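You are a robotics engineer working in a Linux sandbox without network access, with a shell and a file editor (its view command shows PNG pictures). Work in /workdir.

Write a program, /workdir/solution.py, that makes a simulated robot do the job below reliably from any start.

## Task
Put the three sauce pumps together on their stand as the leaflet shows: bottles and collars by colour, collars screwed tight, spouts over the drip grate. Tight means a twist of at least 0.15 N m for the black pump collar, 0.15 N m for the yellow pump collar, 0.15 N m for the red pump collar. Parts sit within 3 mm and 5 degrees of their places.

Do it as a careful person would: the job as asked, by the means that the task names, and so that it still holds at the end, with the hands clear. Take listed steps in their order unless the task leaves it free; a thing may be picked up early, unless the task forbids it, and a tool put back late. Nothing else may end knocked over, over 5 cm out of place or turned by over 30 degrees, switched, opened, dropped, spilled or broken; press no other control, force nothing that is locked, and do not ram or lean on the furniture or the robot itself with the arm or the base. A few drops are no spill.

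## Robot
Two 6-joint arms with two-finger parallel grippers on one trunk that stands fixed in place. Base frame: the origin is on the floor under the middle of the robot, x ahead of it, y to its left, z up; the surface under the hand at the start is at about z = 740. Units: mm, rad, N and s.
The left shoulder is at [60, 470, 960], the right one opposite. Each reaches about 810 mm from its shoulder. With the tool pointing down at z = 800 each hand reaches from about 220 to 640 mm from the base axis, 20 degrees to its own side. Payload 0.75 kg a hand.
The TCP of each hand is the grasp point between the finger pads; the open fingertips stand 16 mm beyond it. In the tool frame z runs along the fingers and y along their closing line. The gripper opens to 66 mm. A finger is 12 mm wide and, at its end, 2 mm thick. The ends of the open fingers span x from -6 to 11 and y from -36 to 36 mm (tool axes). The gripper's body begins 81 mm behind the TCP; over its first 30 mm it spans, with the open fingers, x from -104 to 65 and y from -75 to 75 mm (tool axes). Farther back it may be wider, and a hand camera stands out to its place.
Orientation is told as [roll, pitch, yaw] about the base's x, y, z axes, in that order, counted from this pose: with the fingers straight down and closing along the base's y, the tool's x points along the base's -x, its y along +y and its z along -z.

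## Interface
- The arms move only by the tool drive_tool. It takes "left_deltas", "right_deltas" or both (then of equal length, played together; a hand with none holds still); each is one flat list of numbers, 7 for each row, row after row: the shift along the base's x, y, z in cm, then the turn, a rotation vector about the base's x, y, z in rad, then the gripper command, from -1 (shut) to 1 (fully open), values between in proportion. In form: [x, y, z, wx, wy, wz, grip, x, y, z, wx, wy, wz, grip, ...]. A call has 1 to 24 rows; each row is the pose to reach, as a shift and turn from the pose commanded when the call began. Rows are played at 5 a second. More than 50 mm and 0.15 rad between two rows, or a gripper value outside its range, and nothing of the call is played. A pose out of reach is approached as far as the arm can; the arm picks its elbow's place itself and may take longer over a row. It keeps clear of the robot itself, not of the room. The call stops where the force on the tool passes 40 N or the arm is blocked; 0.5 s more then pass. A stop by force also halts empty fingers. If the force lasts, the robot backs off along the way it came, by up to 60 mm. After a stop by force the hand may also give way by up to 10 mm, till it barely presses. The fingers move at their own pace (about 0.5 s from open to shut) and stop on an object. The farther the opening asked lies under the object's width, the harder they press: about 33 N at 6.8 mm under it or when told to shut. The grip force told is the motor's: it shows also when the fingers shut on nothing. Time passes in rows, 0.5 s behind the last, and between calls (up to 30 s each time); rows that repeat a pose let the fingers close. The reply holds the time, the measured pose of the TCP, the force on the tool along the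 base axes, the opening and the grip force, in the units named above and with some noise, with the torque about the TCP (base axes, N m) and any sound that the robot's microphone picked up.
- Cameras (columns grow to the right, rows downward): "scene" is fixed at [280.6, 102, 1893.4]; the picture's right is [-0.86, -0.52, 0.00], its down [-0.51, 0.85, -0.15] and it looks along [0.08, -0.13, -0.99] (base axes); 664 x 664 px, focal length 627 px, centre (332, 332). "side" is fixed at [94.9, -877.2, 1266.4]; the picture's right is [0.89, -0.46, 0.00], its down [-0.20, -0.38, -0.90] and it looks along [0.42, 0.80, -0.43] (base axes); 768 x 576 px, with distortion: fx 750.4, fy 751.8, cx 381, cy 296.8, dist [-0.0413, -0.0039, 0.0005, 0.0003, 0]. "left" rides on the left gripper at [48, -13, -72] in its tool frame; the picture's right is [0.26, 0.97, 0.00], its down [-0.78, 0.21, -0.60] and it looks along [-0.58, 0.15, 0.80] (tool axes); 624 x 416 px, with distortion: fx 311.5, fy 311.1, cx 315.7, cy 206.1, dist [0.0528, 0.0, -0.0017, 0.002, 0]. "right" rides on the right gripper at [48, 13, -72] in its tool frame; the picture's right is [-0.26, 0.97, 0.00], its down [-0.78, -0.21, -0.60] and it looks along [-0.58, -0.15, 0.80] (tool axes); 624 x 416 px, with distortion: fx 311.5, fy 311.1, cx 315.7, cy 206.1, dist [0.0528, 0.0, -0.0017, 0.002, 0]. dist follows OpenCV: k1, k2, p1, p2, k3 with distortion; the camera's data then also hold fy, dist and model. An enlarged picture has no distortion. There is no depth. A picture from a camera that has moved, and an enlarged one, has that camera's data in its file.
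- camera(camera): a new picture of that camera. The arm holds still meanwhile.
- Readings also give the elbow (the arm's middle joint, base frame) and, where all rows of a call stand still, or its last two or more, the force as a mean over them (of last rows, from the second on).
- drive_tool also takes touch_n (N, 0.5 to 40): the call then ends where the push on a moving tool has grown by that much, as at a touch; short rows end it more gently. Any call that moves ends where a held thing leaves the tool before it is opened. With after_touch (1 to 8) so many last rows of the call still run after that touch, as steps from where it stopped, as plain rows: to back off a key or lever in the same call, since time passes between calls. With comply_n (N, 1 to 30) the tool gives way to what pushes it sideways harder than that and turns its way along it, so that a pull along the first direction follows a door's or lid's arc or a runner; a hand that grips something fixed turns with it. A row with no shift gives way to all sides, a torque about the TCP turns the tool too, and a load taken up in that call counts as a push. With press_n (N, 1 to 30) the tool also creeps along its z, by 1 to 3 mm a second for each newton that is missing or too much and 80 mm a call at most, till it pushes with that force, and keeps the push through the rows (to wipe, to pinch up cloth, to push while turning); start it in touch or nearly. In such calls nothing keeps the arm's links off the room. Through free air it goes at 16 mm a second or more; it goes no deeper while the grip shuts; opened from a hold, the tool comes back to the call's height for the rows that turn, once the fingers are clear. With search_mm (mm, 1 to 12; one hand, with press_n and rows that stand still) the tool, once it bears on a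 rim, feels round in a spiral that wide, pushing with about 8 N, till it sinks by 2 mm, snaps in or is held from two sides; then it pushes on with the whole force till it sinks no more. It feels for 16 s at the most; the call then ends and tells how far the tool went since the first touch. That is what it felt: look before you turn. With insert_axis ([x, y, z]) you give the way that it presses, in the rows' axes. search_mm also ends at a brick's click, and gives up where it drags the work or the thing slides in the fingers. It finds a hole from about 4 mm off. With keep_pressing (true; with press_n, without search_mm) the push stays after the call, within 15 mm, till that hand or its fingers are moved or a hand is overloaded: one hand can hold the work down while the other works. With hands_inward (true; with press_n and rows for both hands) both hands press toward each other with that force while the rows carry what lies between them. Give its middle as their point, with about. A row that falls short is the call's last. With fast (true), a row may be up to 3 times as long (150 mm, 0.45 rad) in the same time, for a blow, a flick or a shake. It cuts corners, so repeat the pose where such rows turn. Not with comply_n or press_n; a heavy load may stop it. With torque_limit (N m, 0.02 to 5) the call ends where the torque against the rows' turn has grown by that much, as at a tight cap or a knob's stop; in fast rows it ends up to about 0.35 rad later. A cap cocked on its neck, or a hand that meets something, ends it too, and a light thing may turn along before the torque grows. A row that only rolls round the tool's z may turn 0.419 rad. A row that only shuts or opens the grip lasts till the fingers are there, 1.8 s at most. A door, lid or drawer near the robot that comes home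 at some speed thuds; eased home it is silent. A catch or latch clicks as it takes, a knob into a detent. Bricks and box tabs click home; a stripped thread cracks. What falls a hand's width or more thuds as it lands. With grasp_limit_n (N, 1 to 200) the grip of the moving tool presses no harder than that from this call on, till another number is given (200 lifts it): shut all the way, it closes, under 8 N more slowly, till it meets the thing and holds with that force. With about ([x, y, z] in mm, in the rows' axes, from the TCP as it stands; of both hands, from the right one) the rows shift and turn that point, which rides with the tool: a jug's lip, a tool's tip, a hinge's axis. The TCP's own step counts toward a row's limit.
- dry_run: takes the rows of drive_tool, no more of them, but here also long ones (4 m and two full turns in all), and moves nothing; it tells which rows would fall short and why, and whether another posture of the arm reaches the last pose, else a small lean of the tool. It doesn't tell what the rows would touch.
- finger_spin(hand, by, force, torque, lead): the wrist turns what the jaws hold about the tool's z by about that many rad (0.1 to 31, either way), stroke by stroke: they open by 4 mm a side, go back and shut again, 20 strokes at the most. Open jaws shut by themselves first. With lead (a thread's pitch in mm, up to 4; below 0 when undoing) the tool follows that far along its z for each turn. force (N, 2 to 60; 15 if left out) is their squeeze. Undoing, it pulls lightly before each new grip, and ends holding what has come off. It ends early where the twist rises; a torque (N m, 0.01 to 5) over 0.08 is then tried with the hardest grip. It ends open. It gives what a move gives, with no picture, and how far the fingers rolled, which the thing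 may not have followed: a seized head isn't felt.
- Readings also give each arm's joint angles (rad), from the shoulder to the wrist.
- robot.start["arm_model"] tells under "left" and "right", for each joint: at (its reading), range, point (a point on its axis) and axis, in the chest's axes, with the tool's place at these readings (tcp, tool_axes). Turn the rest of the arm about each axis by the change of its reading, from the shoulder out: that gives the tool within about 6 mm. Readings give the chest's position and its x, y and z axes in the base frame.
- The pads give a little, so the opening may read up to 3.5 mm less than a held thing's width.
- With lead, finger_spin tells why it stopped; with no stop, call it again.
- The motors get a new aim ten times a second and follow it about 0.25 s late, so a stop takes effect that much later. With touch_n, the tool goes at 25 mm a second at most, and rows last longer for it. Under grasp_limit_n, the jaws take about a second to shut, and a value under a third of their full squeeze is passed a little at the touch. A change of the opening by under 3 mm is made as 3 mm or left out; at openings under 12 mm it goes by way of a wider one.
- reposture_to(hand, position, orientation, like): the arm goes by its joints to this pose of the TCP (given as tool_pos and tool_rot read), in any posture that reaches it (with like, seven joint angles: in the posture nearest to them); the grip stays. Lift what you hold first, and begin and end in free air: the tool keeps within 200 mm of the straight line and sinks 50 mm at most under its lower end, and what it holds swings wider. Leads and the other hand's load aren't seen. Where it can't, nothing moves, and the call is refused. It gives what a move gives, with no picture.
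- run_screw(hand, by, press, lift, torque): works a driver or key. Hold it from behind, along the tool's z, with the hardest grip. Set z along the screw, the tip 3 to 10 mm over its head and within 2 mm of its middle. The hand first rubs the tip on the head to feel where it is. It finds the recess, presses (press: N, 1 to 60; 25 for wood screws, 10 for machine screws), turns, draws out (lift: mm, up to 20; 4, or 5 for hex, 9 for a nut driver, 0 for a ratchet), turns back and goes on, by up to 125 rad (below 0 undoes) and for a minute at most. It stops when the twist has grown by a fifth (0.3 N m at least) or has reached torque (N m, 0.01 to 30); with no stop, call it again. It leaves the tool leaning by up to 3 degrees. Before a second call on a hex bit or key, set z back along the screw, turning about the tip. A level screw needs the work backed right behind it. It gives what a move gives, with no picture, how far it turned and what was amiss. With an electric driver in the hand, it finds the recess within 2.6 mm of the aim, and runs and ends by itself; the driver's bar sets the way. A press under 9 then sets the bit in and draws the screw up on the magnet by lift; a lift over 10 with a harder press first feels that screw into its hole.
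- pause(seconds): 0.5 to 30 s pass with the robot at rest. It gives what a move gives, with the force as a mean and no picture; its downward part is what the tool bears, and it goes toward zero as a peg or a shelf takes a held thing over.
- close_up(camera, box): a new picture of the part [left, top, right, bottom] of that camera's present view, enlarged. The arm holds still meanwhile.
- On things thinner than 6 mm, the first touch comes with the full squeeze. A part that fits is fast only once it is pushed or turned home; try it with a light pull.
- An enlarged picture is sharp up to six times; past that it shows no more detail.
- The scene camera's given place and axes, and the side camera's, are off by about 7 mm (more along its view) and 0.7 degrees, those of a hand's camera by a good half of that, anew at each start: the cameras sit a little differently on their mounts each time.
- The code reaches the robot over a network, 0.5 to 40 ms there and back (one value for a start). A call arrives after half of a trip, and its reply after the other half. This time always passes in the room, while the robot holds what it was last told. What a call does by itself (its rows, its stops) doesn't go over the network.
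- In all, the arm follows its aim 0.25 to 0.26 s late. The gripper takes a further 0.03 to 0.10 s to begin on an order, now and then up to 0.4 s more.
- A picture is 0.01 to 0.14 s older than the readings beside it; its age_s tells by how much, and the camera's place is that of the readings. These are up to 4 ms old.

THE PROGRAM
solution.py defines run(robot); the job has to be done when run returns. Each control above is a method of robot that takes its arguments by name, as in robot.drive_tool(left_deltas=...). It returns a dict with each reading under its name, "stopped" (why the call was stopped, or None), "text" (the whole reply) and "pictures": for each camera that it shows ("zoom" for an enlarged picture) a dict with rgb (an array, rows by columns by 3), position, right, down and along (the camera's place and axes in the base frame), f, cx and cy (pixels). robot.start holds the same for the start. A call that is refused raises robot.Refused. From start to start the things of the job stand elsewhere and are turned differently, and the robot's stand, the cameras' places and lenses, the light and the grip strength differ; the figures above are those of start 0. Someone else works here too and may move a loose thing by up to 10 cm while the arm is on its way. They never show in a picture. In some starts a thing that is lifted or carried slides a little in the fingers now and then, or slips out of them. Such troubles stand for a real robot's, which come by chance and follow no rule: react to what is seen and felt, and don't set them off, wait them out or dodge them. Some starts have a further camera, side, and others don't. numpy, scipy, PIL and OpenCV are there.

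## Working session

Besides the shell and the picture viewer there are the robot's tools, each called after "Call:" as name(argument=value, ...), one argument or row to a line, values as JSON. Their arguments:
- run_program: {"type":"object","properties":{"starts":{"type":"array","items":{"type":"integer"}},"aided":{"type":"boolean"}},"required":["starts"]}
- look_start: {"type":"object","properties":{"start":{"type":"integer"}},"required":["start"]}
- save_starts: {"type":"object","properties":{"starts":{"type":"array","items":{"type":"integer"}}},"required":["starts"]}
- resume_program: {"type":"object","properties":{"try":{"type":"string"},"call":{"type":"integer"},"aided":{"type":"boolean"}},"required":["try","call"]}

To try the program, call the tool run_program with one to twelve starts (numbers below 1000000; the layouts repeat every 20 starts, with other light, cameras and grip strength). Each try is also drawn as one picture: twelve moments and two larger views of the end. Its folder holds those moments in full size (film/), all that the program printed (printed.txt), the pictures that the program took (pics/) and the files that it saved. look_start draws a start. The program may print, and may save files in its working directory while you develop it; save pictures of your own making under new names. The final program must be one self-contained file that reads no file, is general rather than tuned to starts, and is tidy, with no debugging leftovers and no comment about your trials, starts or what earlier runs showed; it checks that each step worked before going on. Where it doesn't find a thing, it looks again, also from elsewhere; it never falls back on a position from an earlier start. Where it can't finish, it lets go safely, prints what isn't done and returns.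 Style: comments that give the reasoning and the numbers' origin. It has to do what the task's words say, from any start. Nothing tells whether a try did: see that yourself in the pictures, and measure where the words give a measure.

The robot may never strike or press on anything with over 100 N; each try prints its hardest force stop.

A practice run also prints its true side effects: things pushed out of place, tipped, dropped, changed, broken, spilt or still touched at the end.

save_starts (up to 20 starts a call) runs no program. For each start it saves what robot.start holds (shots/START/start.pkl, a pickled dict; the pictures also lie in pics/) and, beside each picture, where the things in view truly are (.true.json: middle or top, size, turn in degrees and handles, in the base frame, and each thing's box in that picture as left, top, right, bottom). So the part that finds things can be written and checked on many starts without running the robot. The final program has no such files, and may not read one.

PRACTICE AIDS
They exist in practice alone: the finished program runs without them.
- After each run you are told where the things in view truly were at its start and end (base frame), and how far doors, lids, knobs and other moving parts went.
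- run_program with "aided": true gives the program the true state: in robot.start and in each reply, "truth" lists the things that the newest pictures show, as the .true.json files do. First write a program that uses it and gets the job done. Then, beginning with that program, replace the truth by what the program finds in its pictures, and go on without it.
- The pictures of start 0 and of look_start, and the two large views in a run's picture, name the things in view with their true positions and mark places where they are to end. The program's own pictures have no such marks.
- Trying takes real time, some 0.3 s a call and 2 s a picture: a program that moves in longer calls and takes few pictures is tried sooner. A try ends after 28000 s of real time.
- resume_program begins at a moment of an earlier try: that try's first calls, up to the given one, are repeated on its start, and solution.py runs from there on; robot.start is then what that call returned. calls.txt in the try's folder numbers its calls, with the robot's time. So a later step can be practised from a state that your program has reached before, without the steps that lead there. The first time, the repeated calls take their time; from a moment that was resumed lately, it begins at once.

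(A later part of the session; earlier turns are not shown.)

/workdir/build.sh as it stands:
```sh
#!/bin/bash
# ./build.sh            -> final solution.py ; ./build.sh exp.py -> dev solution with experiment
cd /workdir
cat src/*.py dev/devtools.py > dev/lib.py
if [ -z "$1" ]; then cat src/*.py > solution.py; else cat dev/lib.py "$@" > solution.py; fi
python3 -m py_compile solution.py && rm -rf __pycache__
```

```bash
cd /workdir; cat src/e_calibration.py src/f_world.py; cat dev/devtools.py dev/v1.py dev/an20.py dev/e5.py
```

```text
# ---------------------------------------------------------------------------
# Calibration. The hands lie degrees off their readings, but constant offsets of
# the joints and of the cameras' mounts explain that to a third of a pixel. They
# are found by looking at the leaflet's print from several postures.
# ---------------------------------------------------------------------------

class SceneCamera:
    def __init__(self, robot):
        self.robot = robot
        self.whole = Picture.of(robot.start["pictures"]["scene"], told_pose(robot.start["pictures"]["scene"]))

    def enlarged(self, box):
        return Picture.of(self.robot.close_up(camera="scene", box=box)["pictures"]["zoom"], self.whole.T)

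    def picture(self, centre=None, half=None):
        """The whole view, or an enlargement that shows half (mm) to all sides of a point."""
        return self.enlarged(self.whole.box(centre, half))

    def tiles(self, low, high):
        """Fourfold enlargements that cover a rectangle of the table."""
        xs, ys = np.meshgrid(*np.linspace(low, high, 30).T)
        pixels = self.whole.pixels(np.column_stack([xs.ravel(), ys.ravel(), np.full(xs.size, TABLE + 30)]))
        size = self.whole.size / 4
        return [self.enlarged(np.r_[cell * size, (cell + 1) * size].tolist())
                for cell in np.unique(pixels[self.whole.inside(pixels)] // size, axis=0)]


def grey(rgb):
    return cv2.normalize(cv2.cvtColor(rgb, cv2.COLOR_RGB2GRAY), None, 0, 255, cv2.NORM_MINMAX)


def find_leaflet(picture):
    """The middle of the densest cluster of corners behind the parts: that is the print."""
    corners = cv2.goodFeaturesToTrack(grey(picture.rgb), 1500, 0.02, 3).reshape(-1, 2)
    points = picture.on_plane(corners, Z * (TABLE + 100))
    points = points[(points[:, 0] > 600) & (np.abs(points[:, 1]) < 600)]
    if len(points) < 50:
        raise Trouble("the leaflet is not in the scene camera's picture")
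    middle = points[np.argmax([(norm(points - p, axis=1) < 130).sum() for p in points])]
    for _ in range(5):
        middle = points[norm(points - middle, axis=1) < 200].mean(0)
    return middle


class Calibration:
    # Unknowns: the leaflet's plane (lean, heading, x), the scene camera's error, then for each
    # arm its joints' offsets and its camera's error. Their spreads are the robot's stated ones.
    SPREAD = np.r_[0.2, 0.3, 60, [7] * 3, [0.01] * 3,
                   np.tile(np.r_[0.02, 0.008, 0.008, 0.04, 0.04, 0.04, [3] * 3, [0.006] * 3], 2)]

    def __init__(self, scene, arms):
        self.scene, self.arms = scene, arms
        self.told = scene.whole.T
        self.middle = find_leaflet(scene.picture())
        self.print = scene.picture(self.middle, 250)
        self.grey = grey(self.print.rgb)
        self.sift = cv2.SIFT_create(1500, contrastThreshold=0.02)
        self.keys = self.sift.detectAndCompute(self.grey, None)
        self.views = []
        self.x = np.zeros(len(self.SPREAD))

    def plane(self, x):
        lean, turn = rad(60) + x[0], x[1]
        return self.middle + X * x[2], rz(turn) @ ry(-lean) @ Z

    def on_leaflet(self, pixels, x):
        self.print.T = nudged(self.told, x[3:9])
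        return self.print.on_plane(pixels, *self.plane(x))

    def of_arm(self, hand, x):
        own = x[9:21] if hand == "left" else x[21:33]
        return own[:6], nudged(self.arms[hand].told_mount, own[6:])

    def predicted(self, picture, pixels, x):
        offsets, mount = self.of_arm(picture.hand, x)
        picture.T = forward(SHOULDER[picture.hand], picture.motors + offsets) @ mount
        return picture.pixels(self.on_leaflet(pixels, x))

    def match(self, picture):
        """Corners of the print and where this picture shows them; None if too few are found."""
        square = self.print.pixels(self.middle) + 100 * np.float32([[-1, -1], [1, -1], [1, 1], [-1, 1]])
        H = cv2.getPerspectiveTransform(np.float32(square), np.float32(self.predicted(picture, square, self.x)))
        view = grey(picture.rgb)

        def warped():
            return cv2.warpPerspective(view, H, self.grey.shape[::-1], flags=cv2.WARP_INVERSE_MAP | cv2.INTER_CUBIC)

        keys, descriptors = self.sift.detectAndCompute(warped(), None)
        if len(keys) < 20:
            return None
        pairs = [a for a, b in cv2.BFMatcher().knnMatch(descriptors, self.keys[1], 2) if a.distance < 0.85 * b.distance]
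        here = np.array([self.keys[0][m.trainIdx].pt for m in pairs]).reshape(-1, 2)
        there = np.array([keys[m.queryIdx].pt for m in pairs]).reshape(-1, 2)
        if len(here) < 14:
            return None
        correction, good = cv2.findHomography(here, there, cv2.USAC_MAGSAC, 3.0, maxIters=20000)
        if correction is None or good.sum() < 12:
            return None
        H = H @ correction
        # Key points are coarse; patches of the print, correlated, are good to a tenth of a pixel.
        soft = cv2.GaussianBlur(self.grey, (0, 0), 1.2)
        corners = cv2.goodFeaturesToTrack(soft, 400, 0.05, 8).reshape(-1, 2).astype(int)
        corners = corners[self.print.inside(corners, 20)]
        for _ in range(2):
            flat, found = warped(), []
            for u, v in corners:
                s = cv2.matchTemplate(flat[v - 18:v + 19, u - 18:u + 19], soft[v - 12:v + 13, u - 12:u + 13],
                                      cv2.TM_CCOEFF_NORMED)
                j, i = np.unravel_index(s.argmax(), s.shape)
                if s[j, i] > 0.8 and 0 < i < 12 and 0 < j < 12:
                    found.append([u, v, u + i - 6 + peak(*s[j, i - 1:i + 2]), v + j - 6 + peak(*s[j - 1:j + 2, i])])
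            if len(found) < 50:
                return None
            here, there = np.array(found)[:, :2], cv2.perspectiveTransform(np.array(found)[None, :, 2:], H)[0]
            H, good = cv2.findHomography(here, there, cv2.RANSAC, 0.7)
            if H is None or good.sum() < 45:
                return None
        keep = np.flatnonzero(good)
        keep = keep[np.linspace(0, len(keep) - 1, 40).astype(int)]
        return picture, here[keep], there[keep]

    def misses(self, x):
        return [self.predicted(picture, here, x) - there for picture, here, there in self.views]

    def solve(self):
        def residuals(y):
            # A view's corners share most of their error, so each counts as good to one pixel only.
            return np.concatenate([m.ravel() for m in self.misses(y * self.SPREAD)] + [y])

        self.x = least_squares(residuals, self.x / self.SPREAD, max_nfev=12).x * self.SPREAD
        self.scene.whole.T = nudged(self.told, self.x[3:9])
        for hand, arm in self.arms.items():
            arm.offsets, arm.mount = self.of_arm(hand, self.x)

    def posture(self, arm, place, roll):
        """The arm's camera at this place relative to the leaflet, with the print in the upper
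        half of its picture, which the fingers leave free."""
        middle = self.plane(self.x)[0]
        eye = np.array([middle[0] - place[0], SIDE[arm.hand] * place[1], place[2]])
        camera = frame(middle - eye, np.cross(Z, middle - eye)) @ rz(SIDE[arm.hand] * roll) @ rx(-0.3)
        q = postures(arm.base, pose(eye, camera) @ inverse(arm.mount))[0]
        return q if workable(q) else None

    def leaflet(self):
        """The leaflet's pose: the middle of its foot, from the print's outermost corners."""
        point, normal = self.plane(self.x)
        R = frame(Z, -normal)
        corners = self.on_leaflet(np.vstack([here for _, here, _ in self.views]), self.x)
        across = (corners - point) @ R[:, 1]
        foot = point + R[:, 1] * (across.min() + across.max()) / 2 + Z * (TABLE - point[2])
        return pose(foot + R[:, 0] * ((point - foot) @ normal / (R[:, 0] @ normal)), R)

    def run(self):
        # Back from the leaflet, out to the arm's side, height, and roll. These bend each joint
        # differently, and keep the fingers 60 mm over the bottles and the hands apart.
        stations = [(430, 380, 1090, 0.0), (300, 430, 1060, -0.7), (230, 300, 1120, 0.5), (330, 190, 1030, -0.5),
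                    (440, 170, 1100, 0.6), (470, 260, 1030, -0.2), (350, 300, 1180, 0.8), (300, 220, 1100, 0.0),
                    (400, 320, 1040, 0.4), (360, 260, 1130, -0.4)]
        for *place, roll in stations:
            moves = {arm: [q] for arm in self.arms.values() if (q := self.posture(arm, place, roll)) is not None}
            if not moves:
                continue
            follow_together(moves)
            matches = [self.match(arm.picture()) for arm in moves]
            self.views += [m for m in matches if m]
            counts = [sum(view[0].hand == hand for view in self.views) for hand in self.arms]
            if any(matches) and (max(counts) <= 2 or min(counts) >= 6):
                self.solve()
            if min(counts) >= 6:
                break
        if min(sum(view[0].hand == hand for view in self.views) for hand in self.arms) < 4:
            raise Trouble("the hands' cameras did not see the leaflet often enough")
        self.solve()


# ---------------------------------------------------------------------------
# What lies where, as the scene camera shows it
# ---------------------------------------------------------------------------

# Rectangles of the table (lowest and highest x, y). A thing is first sought on the side on which
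# it is laid out, or near where it was last seen, and then everywhere.
EVERYWHERE = np.array([[220.0, -600.0], [860.0, 640.0]])
MIDDLE, LEFT, RIGHT = np.array([[[340, -140], [640, 200]], [[270, 60], [830, 580]], [[240, -520], [800, 40]]], float)
FLOOR = Shape([block((-200, 1), (-900, 900), (-1, 0))])  # what shows beyond the table's front edge


class Thing:
    def __init__(self, kind, tint, zone):
        self.kind, self.shape, self.tint, self.zone = kind, kind.shape, tint, zone
        self.name = f"{tint} {kind.name}" if kind in (BOTTLE, COLLAR) else kind.name
        self.T = None       # its pose; None while it is not found
        self.guesses = []   # other poses that the picture would allow
        self.view = None    # that picture
        self.pump = None    # the colour of the pump that it is part of
        self.fitted = False

    @property
    def middle(self):
        return apply(self.T, self.shape.middle)


def upright(kind, T):
    """A round thing's turn about its own axis is chosen so that its x is level."""
    level = np.cross(Z, T[:3, 2])
    return T if kind.symmetry or kind.shape.wire else pose(T[:3, 3], frame(T[:3, 2], level if norm(level) > 0.01 else X))


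class World:
    def __init__(self, scene, leaflet):
        self.scene = scene
        self.leaflet, self.stand = Thing(LEAFLET, "any", None), Thing(STAND, "any", MIDDLE)
        self.rack, self.board = Thing(RACK, "wood", RIGHT), Thing(BOARD, "wood", LEFT)
        self.leaflet.T = leaflet
        self.parts = [Thing(GUTTER, "black", LEFT), Thing(GRATE, "grey", LEFT),
                      *[Thing(kind, colour, LEFT) for kind in (BOTTLE, COLLAR) for colour in POCKETS],
                      *[Thing(kind, tint, RIGHT) for kind, tint in ((BARREL, "grey"), (HEAD, "any"), (SPRING, "any")) for _ in POCKETS]]
        self.things = [self.leaflet, self.stand, self.rack, self.board, *self.parts]
        self.front = None  # a pose on the table's front edge, with x onto the table
        self.mirages = []  # kinds and places that a close look has shown to be something else

    def shapes(self, *but):
        return [(thing.shape, thing.T) for thing in self.things if thing.T is not None and thing not in but]

    def fitted(self, kind, pump=None):
        return next((part for part in self.parts if part.fitted and part.kind is kind and part.pump == pump), None)

    def seat(self, kind, pump):
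        return self.stand.T @ pose([*POCKETS.get(pump, (0, GUTTER_Y)), kind.seat])

    def move_stand(self, T):
        for part in self.parts:
            if part.fitted:
                part.T = T @ inverse(self.stand.T) @ part.T
        self.stand.T = T

    def in_rack(self, T):
        """Whether a thing stands in one of the rack's holes, which go down to its board."""
        if self.rack.T is None or abs(T[2, 2]) < 0.98:
            return False
        holes = apply(self.rack.T, [(x, y, 0) for x, *_ in _rails for y in (-85, 0, 85)])
        return norm((holes - T[:3, 3])[:, :2], axis=1).min() < 9

    def rested(self, thing, T, eye):
        """One picture does not tell the height: T slid along the line of sight to the lowest
        place where the thing is clear of the table and of what is fixed on it."""
        ray = apply(T, thing.shape.middle) - eye
        ray = ray / ray[2]
        T = shifted(T, ray * (TABLE - apply(T, thing.shape.corners)[:, 2].min()))
        if thing not in self.parts:
            return T
        if thing.kind in (BARREL, HEAD, SPRING) and self.in_rack(T):
            return shifted(T, ray * 8)
        fixed = self.shapes(self.leaflet, *[part for part in self.parts if not part.fitted])
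        for lift in range(0, 170, 2):
            if clearance([(thing.shape, shifted(T, ray * lift))], fixed, 0) > -1.2:
                return shifted(T, ray * lift)
        return T

    def judged(self, view, thing, T):
        """How well a pose explains the picture's edges and colours; 0.35 and more is good."""
        part = view.around(apply(T, thing.shape.middle), thing.shape.radius + 8)
        off_colour = 1 - part.tinted(thing.tint, part.pixels(apply(T, thing.shape.core))).mean()
        return part.evidence(thing.shape, T, self.shapes(thing)) - 0.4 * off_colour

    def refined(self, view, thing, T):
        tilt = 0.001 if thing not in self.parts else 0.05 if thing.shape.radius > 100 else 0.18
        spread = freedom([2.5, 2.5, 0.01], [tilt, tilt, min(4 / thing.shape.radius, 0.6)])
        T = self.rested(thing, fit(thing.shape, self.rested(thing, T, view.eye), [view], spread, self.shapes(thing)), view.eye)
        return upright(thing.kind, T)

    def find_front(self, view):
        """The table's front edge: the straight line before the boards with the clearest step in colour."""
        boards = np.array([thing.T[:3, 3] for thing in (self.board, self.rack)])
        turn = heading(boards[0] - boards[1]) - np.pi / 2
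        lines = [pose(boards.mean(0) - rz(turn + a) @ X * out, rz(turn + a)) for a in np.arange(-0.15, 0.15, 0.005) for out in range(170, 260, 2)]
        sides = block((-2.5, 2.5), np.arange(-440, 440, 20), [0]).reshape(2, -1, 3)
        u, v = np.clip(view.pixels([apply(T, sides) for T in lines]), 0, view.size - 1).astype(int).T
        colours = np.log(view.rgb[v, u] + 25.0)
        self.front = lines[norm(colours[:, 0] - colours[:, 1], axis=-1).mean(0).argmax()]

    def account(self, views):
        """Tell the views which edges belong to what has been found, or to the floor."""
        for view in views:
            view.known = self.shapes(self.leaflet, *self.parts)
            view.covered = self.shapes(self.stand, self.rack, self.board) + [(FLOOR, self.front)] * (self.front is not None)

    def spots(self, view, thing, zone, rests):
        """The likeliest places in a rectangle, best first."""
        counts = np.ceil((zone[1] - zone[0]) / (300 if thing.shape.radius > 60 else 200)).astype(int)
        cell, found = (zone[1] - zone[0]) / counts, []
        for index in np.ndindex(*counts):
            found += spot(view, thing.kind, thing.tint, rests, zone[0] + cell * np.add(index, 0.5), cell.max() / 2, 6)
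        return [T for _, T in sorted(found, key=lambda f: -f[0])]

    def fresh(self, view, thing, poses):
        """Those of the poses that are not on a thing found, a mirage, or a place just given."""
        places = [middle for kind, middle in self.mirages if kind is thing.kind]
        for T in poses:
            middle, core = apply(T, thing.shape.middle), apply(T, thing.shape.core)
            if all(norm((middle - place)[:2]) > 12 for place in places):
                beneath = view.on_plane(view.pixels(core), Z * (TABLE - 20))
                if hidden(beneath, view.eye, view.covered).mean() < 0.3:
                    places.append(middle)
                    yield T

    def find(self, views, things, zone, rests, enough):
        """Give these like things the best places in the zone, one after the other."""
        fine, rough = views[0], views[things[0].shape.radius > 60]
        self.account(views)
        spots = self.spots(rough, things[0], zone, rests)
        for thing in things:
            kind = thing.kind
            guesses = [self.refined(fine, thing, T) for T in itertools.islice(self.fresh(fine, thing, spots), 3)]
            scores = [self.judged(fine, thing, T) for T in guesses]
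            if max(scores, default=0) < 0.6 * enough:
                return
            guesses, scores = [guesses[np.argmax(scores)]], [max(scores)]
            if thing in self.parts:
                # The place is sure sooner than the way it lies, so the other ways are tried there.
                ways = spot(rough, kind, thing.tint, [*kind.rests, *kind.odd_rests * int(scores[0] < 0.55)],
                            apply(guesses[0], kind.shape.middle)[:2], min(0.6 * kind.shape.radius + 4, 36), 1)
                guesses += [self.refined(fine, thing, T) for _, T in sorted(ways, key=lambda f: -f[0])[:5]]
                scores += [self.judged(fine, thing, T) for T in guesses[1:]]
            if max(scores) < enough:
                return
            thing.score, thing.guesses = max(scores), [guesses[k] for k in np.argsort(scores)[::-1] if scores[k] > 0.6 * max(scores)]
            thing.T = thing.guesses[0]
            part = fine.around(thing.middle, kind.shape.radius + 35)
            thing.view = Picture(part.rgb.copy(), part.focal, part.centre, part.T)
            if self.front is None and self.board.T is not None and self.rack.T is not None:
                self.find_front(views[1])
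            self.account(views)

    def survey(self, pictures, but=()):
        """Check that each loose thing is where it was, and seek those that are not."""
        views = [from_above(pictures, EVERYWHERE[0] - 30, EVERYWHERE[1] + 30, scale) for scale in (2.0, 1.0)]
        loose = [thing for thing in self.things[1:] if not thing.fitted and thing not in but]
        for thing in loose:
            if thing.T is not None and self.judged(views[0], thing, thing.T) < 0.7 * thing.score:
                thing.zone = np.clip(thing.middle[:2] + [[-130], [130]], *EVERYWHERE)
                thing.T = None
        for everywhere, odd, enough in ((False, False, 0.3), (False, True, 0.25), (True, False, 0.3), (True, True, 0.2)):
            for _, group in itertools.groupby(loose, lambda thing: (thing.kind, thing.tint)):
                lost = [thing for thing in group if thing.T is None]
                if lost:
                    zones, kind = np.vstack([thing.zone for thing in lost]), lost[0].kind
                    self.find(views, lost, EVERYWHERE if everywhere else np.array([zones.min(0), zones.max(0)]),
                              [*kind.rests, *kind.odd_rests * odd], enough if kind.odd_rests else 0.2)


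# ---- dev only ----
import pickle, time, os, sys
class Rec:
    """Wraps the robot: logs calls, times and truth."""
    def __init__(self, robot):
        self._r=robot; self.start=robot.start; self.Refused=robot.Refused; self.n=0; self.log=open('trace.txt','a'); self.t=robot.start.get('t',0); self.truth=robot.start.get('truth')
    def __getattr__(self,name):
        f=getattr(self._r,name)
        def call(**kw):
            self.n+=1
            r=f(**kw)
            self.t=r.get('t',self.t)
            if r.get('truth'): self.truth=r['truth']
            extra=[l for l in r['text'].split('\n') if not l.startswith(('left_','right_','t:','chest','left joints allow','right joints allow'))]
            opts={k:(v if not k.endswith('deltas') else len(v)//7) for k,v in kw.items() if k not in('box','like','orientation')}
            hs=[h for h in SIDE if h+'_deltas' in kw or kw.get('hand')==h]
            st=' '.join(f"{h[0]}:{r[h+'_tool_pos']} F{r[h+'_wrist_force']} w{r[h+'_width']}" for h in hs if h+'_tool_pos' in r)
            self.log.write(f"#{self.n} t{self.t} {name} {opts} {st} {r['stopped'] or ''} {extra if name not in ('camera','close_up') else ''}\n"); self.log.flush()
            return r
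        return call
def plain(o):
    if isinstance(o,Picture): return {'__pic__':{k:plain(v) for k,v in o.__dict__.items() if k in ('T','focal','centre','rgb','size','motors','tool','hand','width','hands')}}
    if isinstance(o,dict): return {k:plain(v) for k,v in o.items()}
    if isinstance(o,(list,tuple)): return [plain(v) for v in o]
    return o
def unplain(o):
    if isinstance(o,dict) and '__pic__' in o:
        p=Picture.__new__(Picture); p.__dict__.update(o['__pic__']); p.blockers=[]; p.known=[]; p.covered=[]; p.white=None
        if hasattr(p,'K'): p.focal=p.K[0,0]; p.centre=p.K[:2,2]-.5+(.5*p.focal/311.5 if hasattr(p,'hand') else 0)
        if hasattr(p,'tool'): p.blockers=fingers(p.tool,p.width)
        return p
    if isinstance(o,dict): return {k:unplain(v) for k,v in o.items()}
    if isinstance(o,list): return [unplain(v) for v in o]
    return o
def save(name,obj):
    pickle.dump(plain(obj),open(name+'.pkl','wb'))
def load(f): return unplain(pickle.load(open(f,'rb')))
def cal_state(scene,arms): return dict(scene=scene.whole.T,**{h:(a.offsets,a.mount,a.told_mount) for h,a in arms.items()})
np.set_printoptions(precision=2,suppress=True,linewidth=170)
import sys; sys.path.insert(0,'dev')
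from lib import *
def grid(ims,cols,name='a',size=None):
    ims=[cv2.resize(i,size,interpolation=cv2.INTER_AREA) if size else i for i in ims]
    h=max(i.shape[0] for i in ims); w=max(i.shape[1] for i in ims)
    out=np.zeros((h*((len(ims)+cols-1)//cols),w*cols,3),np.uint8)
    for k,i in enumerate(ims): out[k//cols*h:k//cols*h+i.shape[0],k%cols*w:k%cols*w+i.shape[1]]=i
    cv2.imwrite(f'/workdir/pics/{name}.png',out[:,:,::-1])
import glob,copy
def data(n):
    d=load(sorted(glob.glob(f'/workdir/runs/01[23]_start{n}/data.pkl'))[-1])
    t=d['tiles']; P=copy.copy(t[0]); P.rgb=np.vstack([np.hstack([t[4*j+i].rgb for i in range(4)]) for j in range(4)]); P.size=np.array(P.rgb.shape[1::-1]); d['mosaic']=P
    return d
def draw(P,items,zoom=1,count=1500,colour=(0,255,0),gain=1.0):
    im=cv2.resize(np.uint8(255*np.clip(P.rgb/255*gain,0,1)**.8),None,fx=zoom,fy=zoom,interpolation=cv2.INTER_CUBIC)
    for k,(s,T) in enumerate(items):
        pts,_=P.outline(s,T,[o for j,o in enumerate(items) if j!=k],count)
        for u in (P.pixels(pts)+.5)*zoom-.5:
            im[int(np.clip(round(u[1]),0,im.shape[0]-1)),int(np.clip(round(u[0]),0,im.shape[1]-1))]=colour
    return im
from v1 import *
import sys
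if __name__=='__main__':
  for n in map(int,sys.argv[1:]):
    d=data(n); t00=time.time()
    if 'plane' in d:
        m,nr=d['plane']; R=frame(Z,-nr); foot=m+Z*(TABLE-m[2]); L=pose(foot+R[:,0]*((m-foot)@nr/(R[:,0]@nr)),R)
    else: L=pose([790,0,740])
    w=World(None,L); w.survey([d['mosaic']]); s=f'{n}: front{w.front[0,3]:.0f}'
    for t in w.things[1:]:
        if t.T is None: s+=f' {t.name[:3]}:NONE'; continue
        c=[np.array(x['centre'])-t.middle for x in d['truth'] if t.kind.name in x['name']]
        e=min(c,key=lambda v:norm(v[:2])) if c and t.name not in('red collar','yellow collar') else None
        s+=f" {t.kind.name[:3]}{t.score*100:.0f}"+('' if e is None else (f'[dxy{norm(e[:2]):.0f}]' if norm(e[:2])>13 else '')+(f'[dz{e[2]:.0f}]' if abs(e[2])>3.5 else ''))
    print(s,f'{time.time()-t00:.1f}s',flush=True)
    fine=from_above([d['mosaic']],np.array([230,-540.]),np.array([820,600.]),1.4)
    grid([draw(fine,w.shapes(),1,1200)],1,f'd{n}')
def run(robot):
    robot=Rec(robot)
    arms={h:Arm(robot,h) for h in SIDE}; scene=SceneCamera(robot)
    for h,a in arms.items(): a.reposture(parked(h))
    c=Calibration(scene,arms); c.run()
    print('cal',len(c.views),[round(float(np.sqrt((m**2).mean())),2) for m in c.misses(c.x)])
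    follow_together({a:[parked(h)] for h,a in arms.items()})
    whole=scene.picture(); truth=robot.truth
    tiles=[]
    for j in range(4):
        for i in range(4):
            tiles.append(Picture(robot.close_up(camera='scene',box=[166*i,166*j,166*i+166,166*j+166])['pictures']['zoom'],whole.T))
    def box(P,p,half):
        r=max(half*P.scale(p),P.size[1]/12); u=P.pixels(p); r=np.array([r*P.size[0]/P.size[1],r]); r=np.minimum(r,P.size/2)
        u=np.clip(u,r,P.size-r); return [float(v) for v in np.r_[u-r,u+r]]
    rng=np.random.default_rng(int(whole.eye[0]*100)%1000)
    out=[]
    for t in sorted(truth,key=lambda t:t['centre'][1]):
        p=np.array(t['centre']); half=max(t['size'])*.5+20; half=min(half,110)
        a=arms['left' if p[1]>0 or 'stand' in t['name'] else 'right']; az0=heading(p-SHOULDER[a.hand]); daz=rng.uniform(-.7,.7)
        if a.hand=='left' and abs(arms['right'].q[0])<1.2: arms['right'].follow([parked('right')])
        for tl in np.arange(rng.uniform(.2,.7),1.2,.1):
            d=rz(az0+daz)@ry(-tl)@-Z; done=False
            for dist in np.arange(max(170,2.2*half),500,15):
                T=pose(p-d*dist,frame(d,rz(az0+daz)@Y)@rx(-.3))@inverse(a.mount)
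                if T[2,3]>(900 if a.hand=='left' else 880) and T[0,3]<650: done=True; break
            q=postures(a.hand,T)
            if done and q and workable(q[0]): break
        else: continue
        a.follow([q[0]])
        P=Picture(robot.start['pictures'][a.hand],a.tool@a.mount)
        out.append((t,a.picture(box(P,p,half)),robot.truth))
    follow_together({a:[parked(h)] for h,a in arms.items()})
    scene.picture()
    save('data',dict(cal=cal_state(scene,arms),whole=whole,tiles=tiles,truth=truth,truth_end=robot.truth,out=out,plane=c.plane(c.x),leaflet=c.print))
```

View /workdir/start0/pics/000_scene.png

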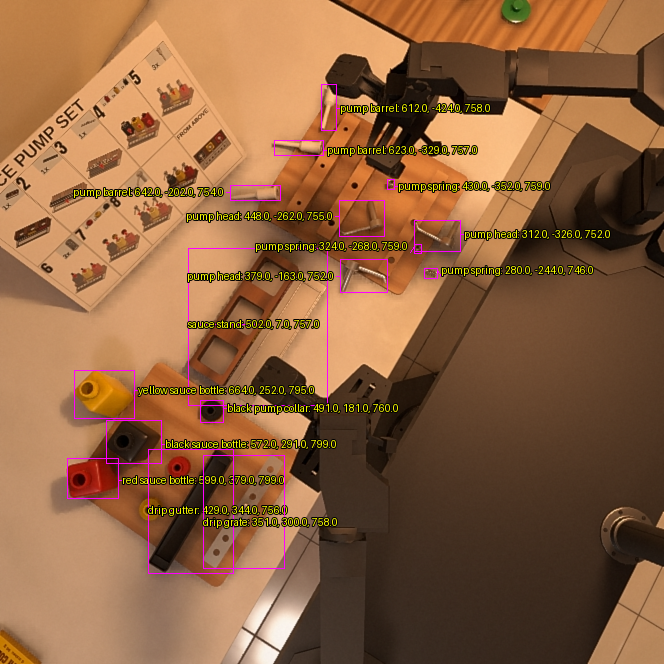

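```bash
cd /workdir; sed -i 's/views\[things\[0\].shape.radius > 60\]/views[int(things[0].shape.radius > 60)]/' src/f_world.py; ./build.sh dev/e5.py; (python3 dev/an20.py 0 1 2 3 4 5 & python3 dev/an20.py 6 7 8 9 14 16; wait) | sort -n
```

```text
0: front254 sta77 rac72 boa50 gut60 gra80 bot63 bot50 bot52 col71 col82 col83 bar64 bar62 bar58 hea50 hea43 hea44[dz-7] spr76 spr69 spr50[dxy18] 24.7s
1: front245 sta87 rac71 boa30 gut53[dz-7] gra68[dz-4] bot51 bot63 bot49 col72 col78 col82 bar65 bar62 bar61 hea48[dz-6] hea46 hea31 spr79 spr72 spr71 21.8s
2: front252 sta70 rac65 boa29 gut52[dz-4] gra77 bot47 bot47 bot50 col67 col78 col81 bar68 bar64 bar52[dz-4] hea44 hea40 hea39 spr71 spr69 spr35 27.1s
3: front248 sta81 rac65 boa41 gut53[dxy13][dz-13] gra77 bot44 bot50 bot53 col68 col80 col82 bar59[dxy14] bar57[dxy14] bar62[dxy13] hea58 hea45[dxy13] hea29 spr73[dxy17] spr74[dxy14] spr50[dxy363][dz6] 32.2s
4: front300 sta70 rac63 boa43 gut48[dz-5] gra83[dz-4] bot48 bot54 bot55 col78 col80 col82 bar68 bar59 bar56 hea49 hea33 hea29[dz-15] spr63 spr64 spr57 35.3s
5: front228 sta75 rac83 boa48 gut58 gra79 bot31[dxy23] bot56 bot52 col75 col83 col85 bar62 bar58 bar52 hea41 hea41 hea45 spr74 spr72 spr59 27.7s
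6: front255 sta64 rac67 boa46 gut58[dz-4] gra82 bot54[dxy14] bot52[dxy14] bot49[dxy15] col67 col81 col83 bar63 bar55 bar59 hea50 hea39 hea39 spr71[dxy13] spr63 spr47 25.0s
7: front208 sta83 rac56 boa44 gut60 gra84 bot48 bot62 bot53 col73 col80 col87 bar68 bar57 bar57 hea54 hea50 hea44 spr67 spr61 spr58 25.0s
8: front292 sta61 rac61 boa43 gut53[dz-9] gra81[dz-4] bot35 bot50 bot43[dxy13] col59 col76 col75 bar62 bar61 bar64 hea50 hea45 hea30 spr68 spr58[dz-5] spr57 24.2s
9: front254 sta66 rac69 boa47 gut57[dz-4] gra84[dz-4] bot48 bot54 bot50 col65 col75 col75 bar66 bar66 bar64 hea48 hea48 hea42 spr76 spr62 spr37[dz-6] 23.4s
14: front309 sta81 rac71 boa46 gut49 gra78 bot53[dxy13] bot62 bot50[dxy14] col67 col81 col88 bar63 bar61 bar60[dz-4] hea49 hea46 hea37[dz-5] spr75 spr62 spr51 20.9s
16: front277 sta85 rac67 boa43 gut57[dz-5] gra82 bot43 bot56 bot50 col69 col84 col81 bar65 bar61 bar58 hea45[dz-4] hea42 hea34 spr70 spr70 spr58 25.6s
```

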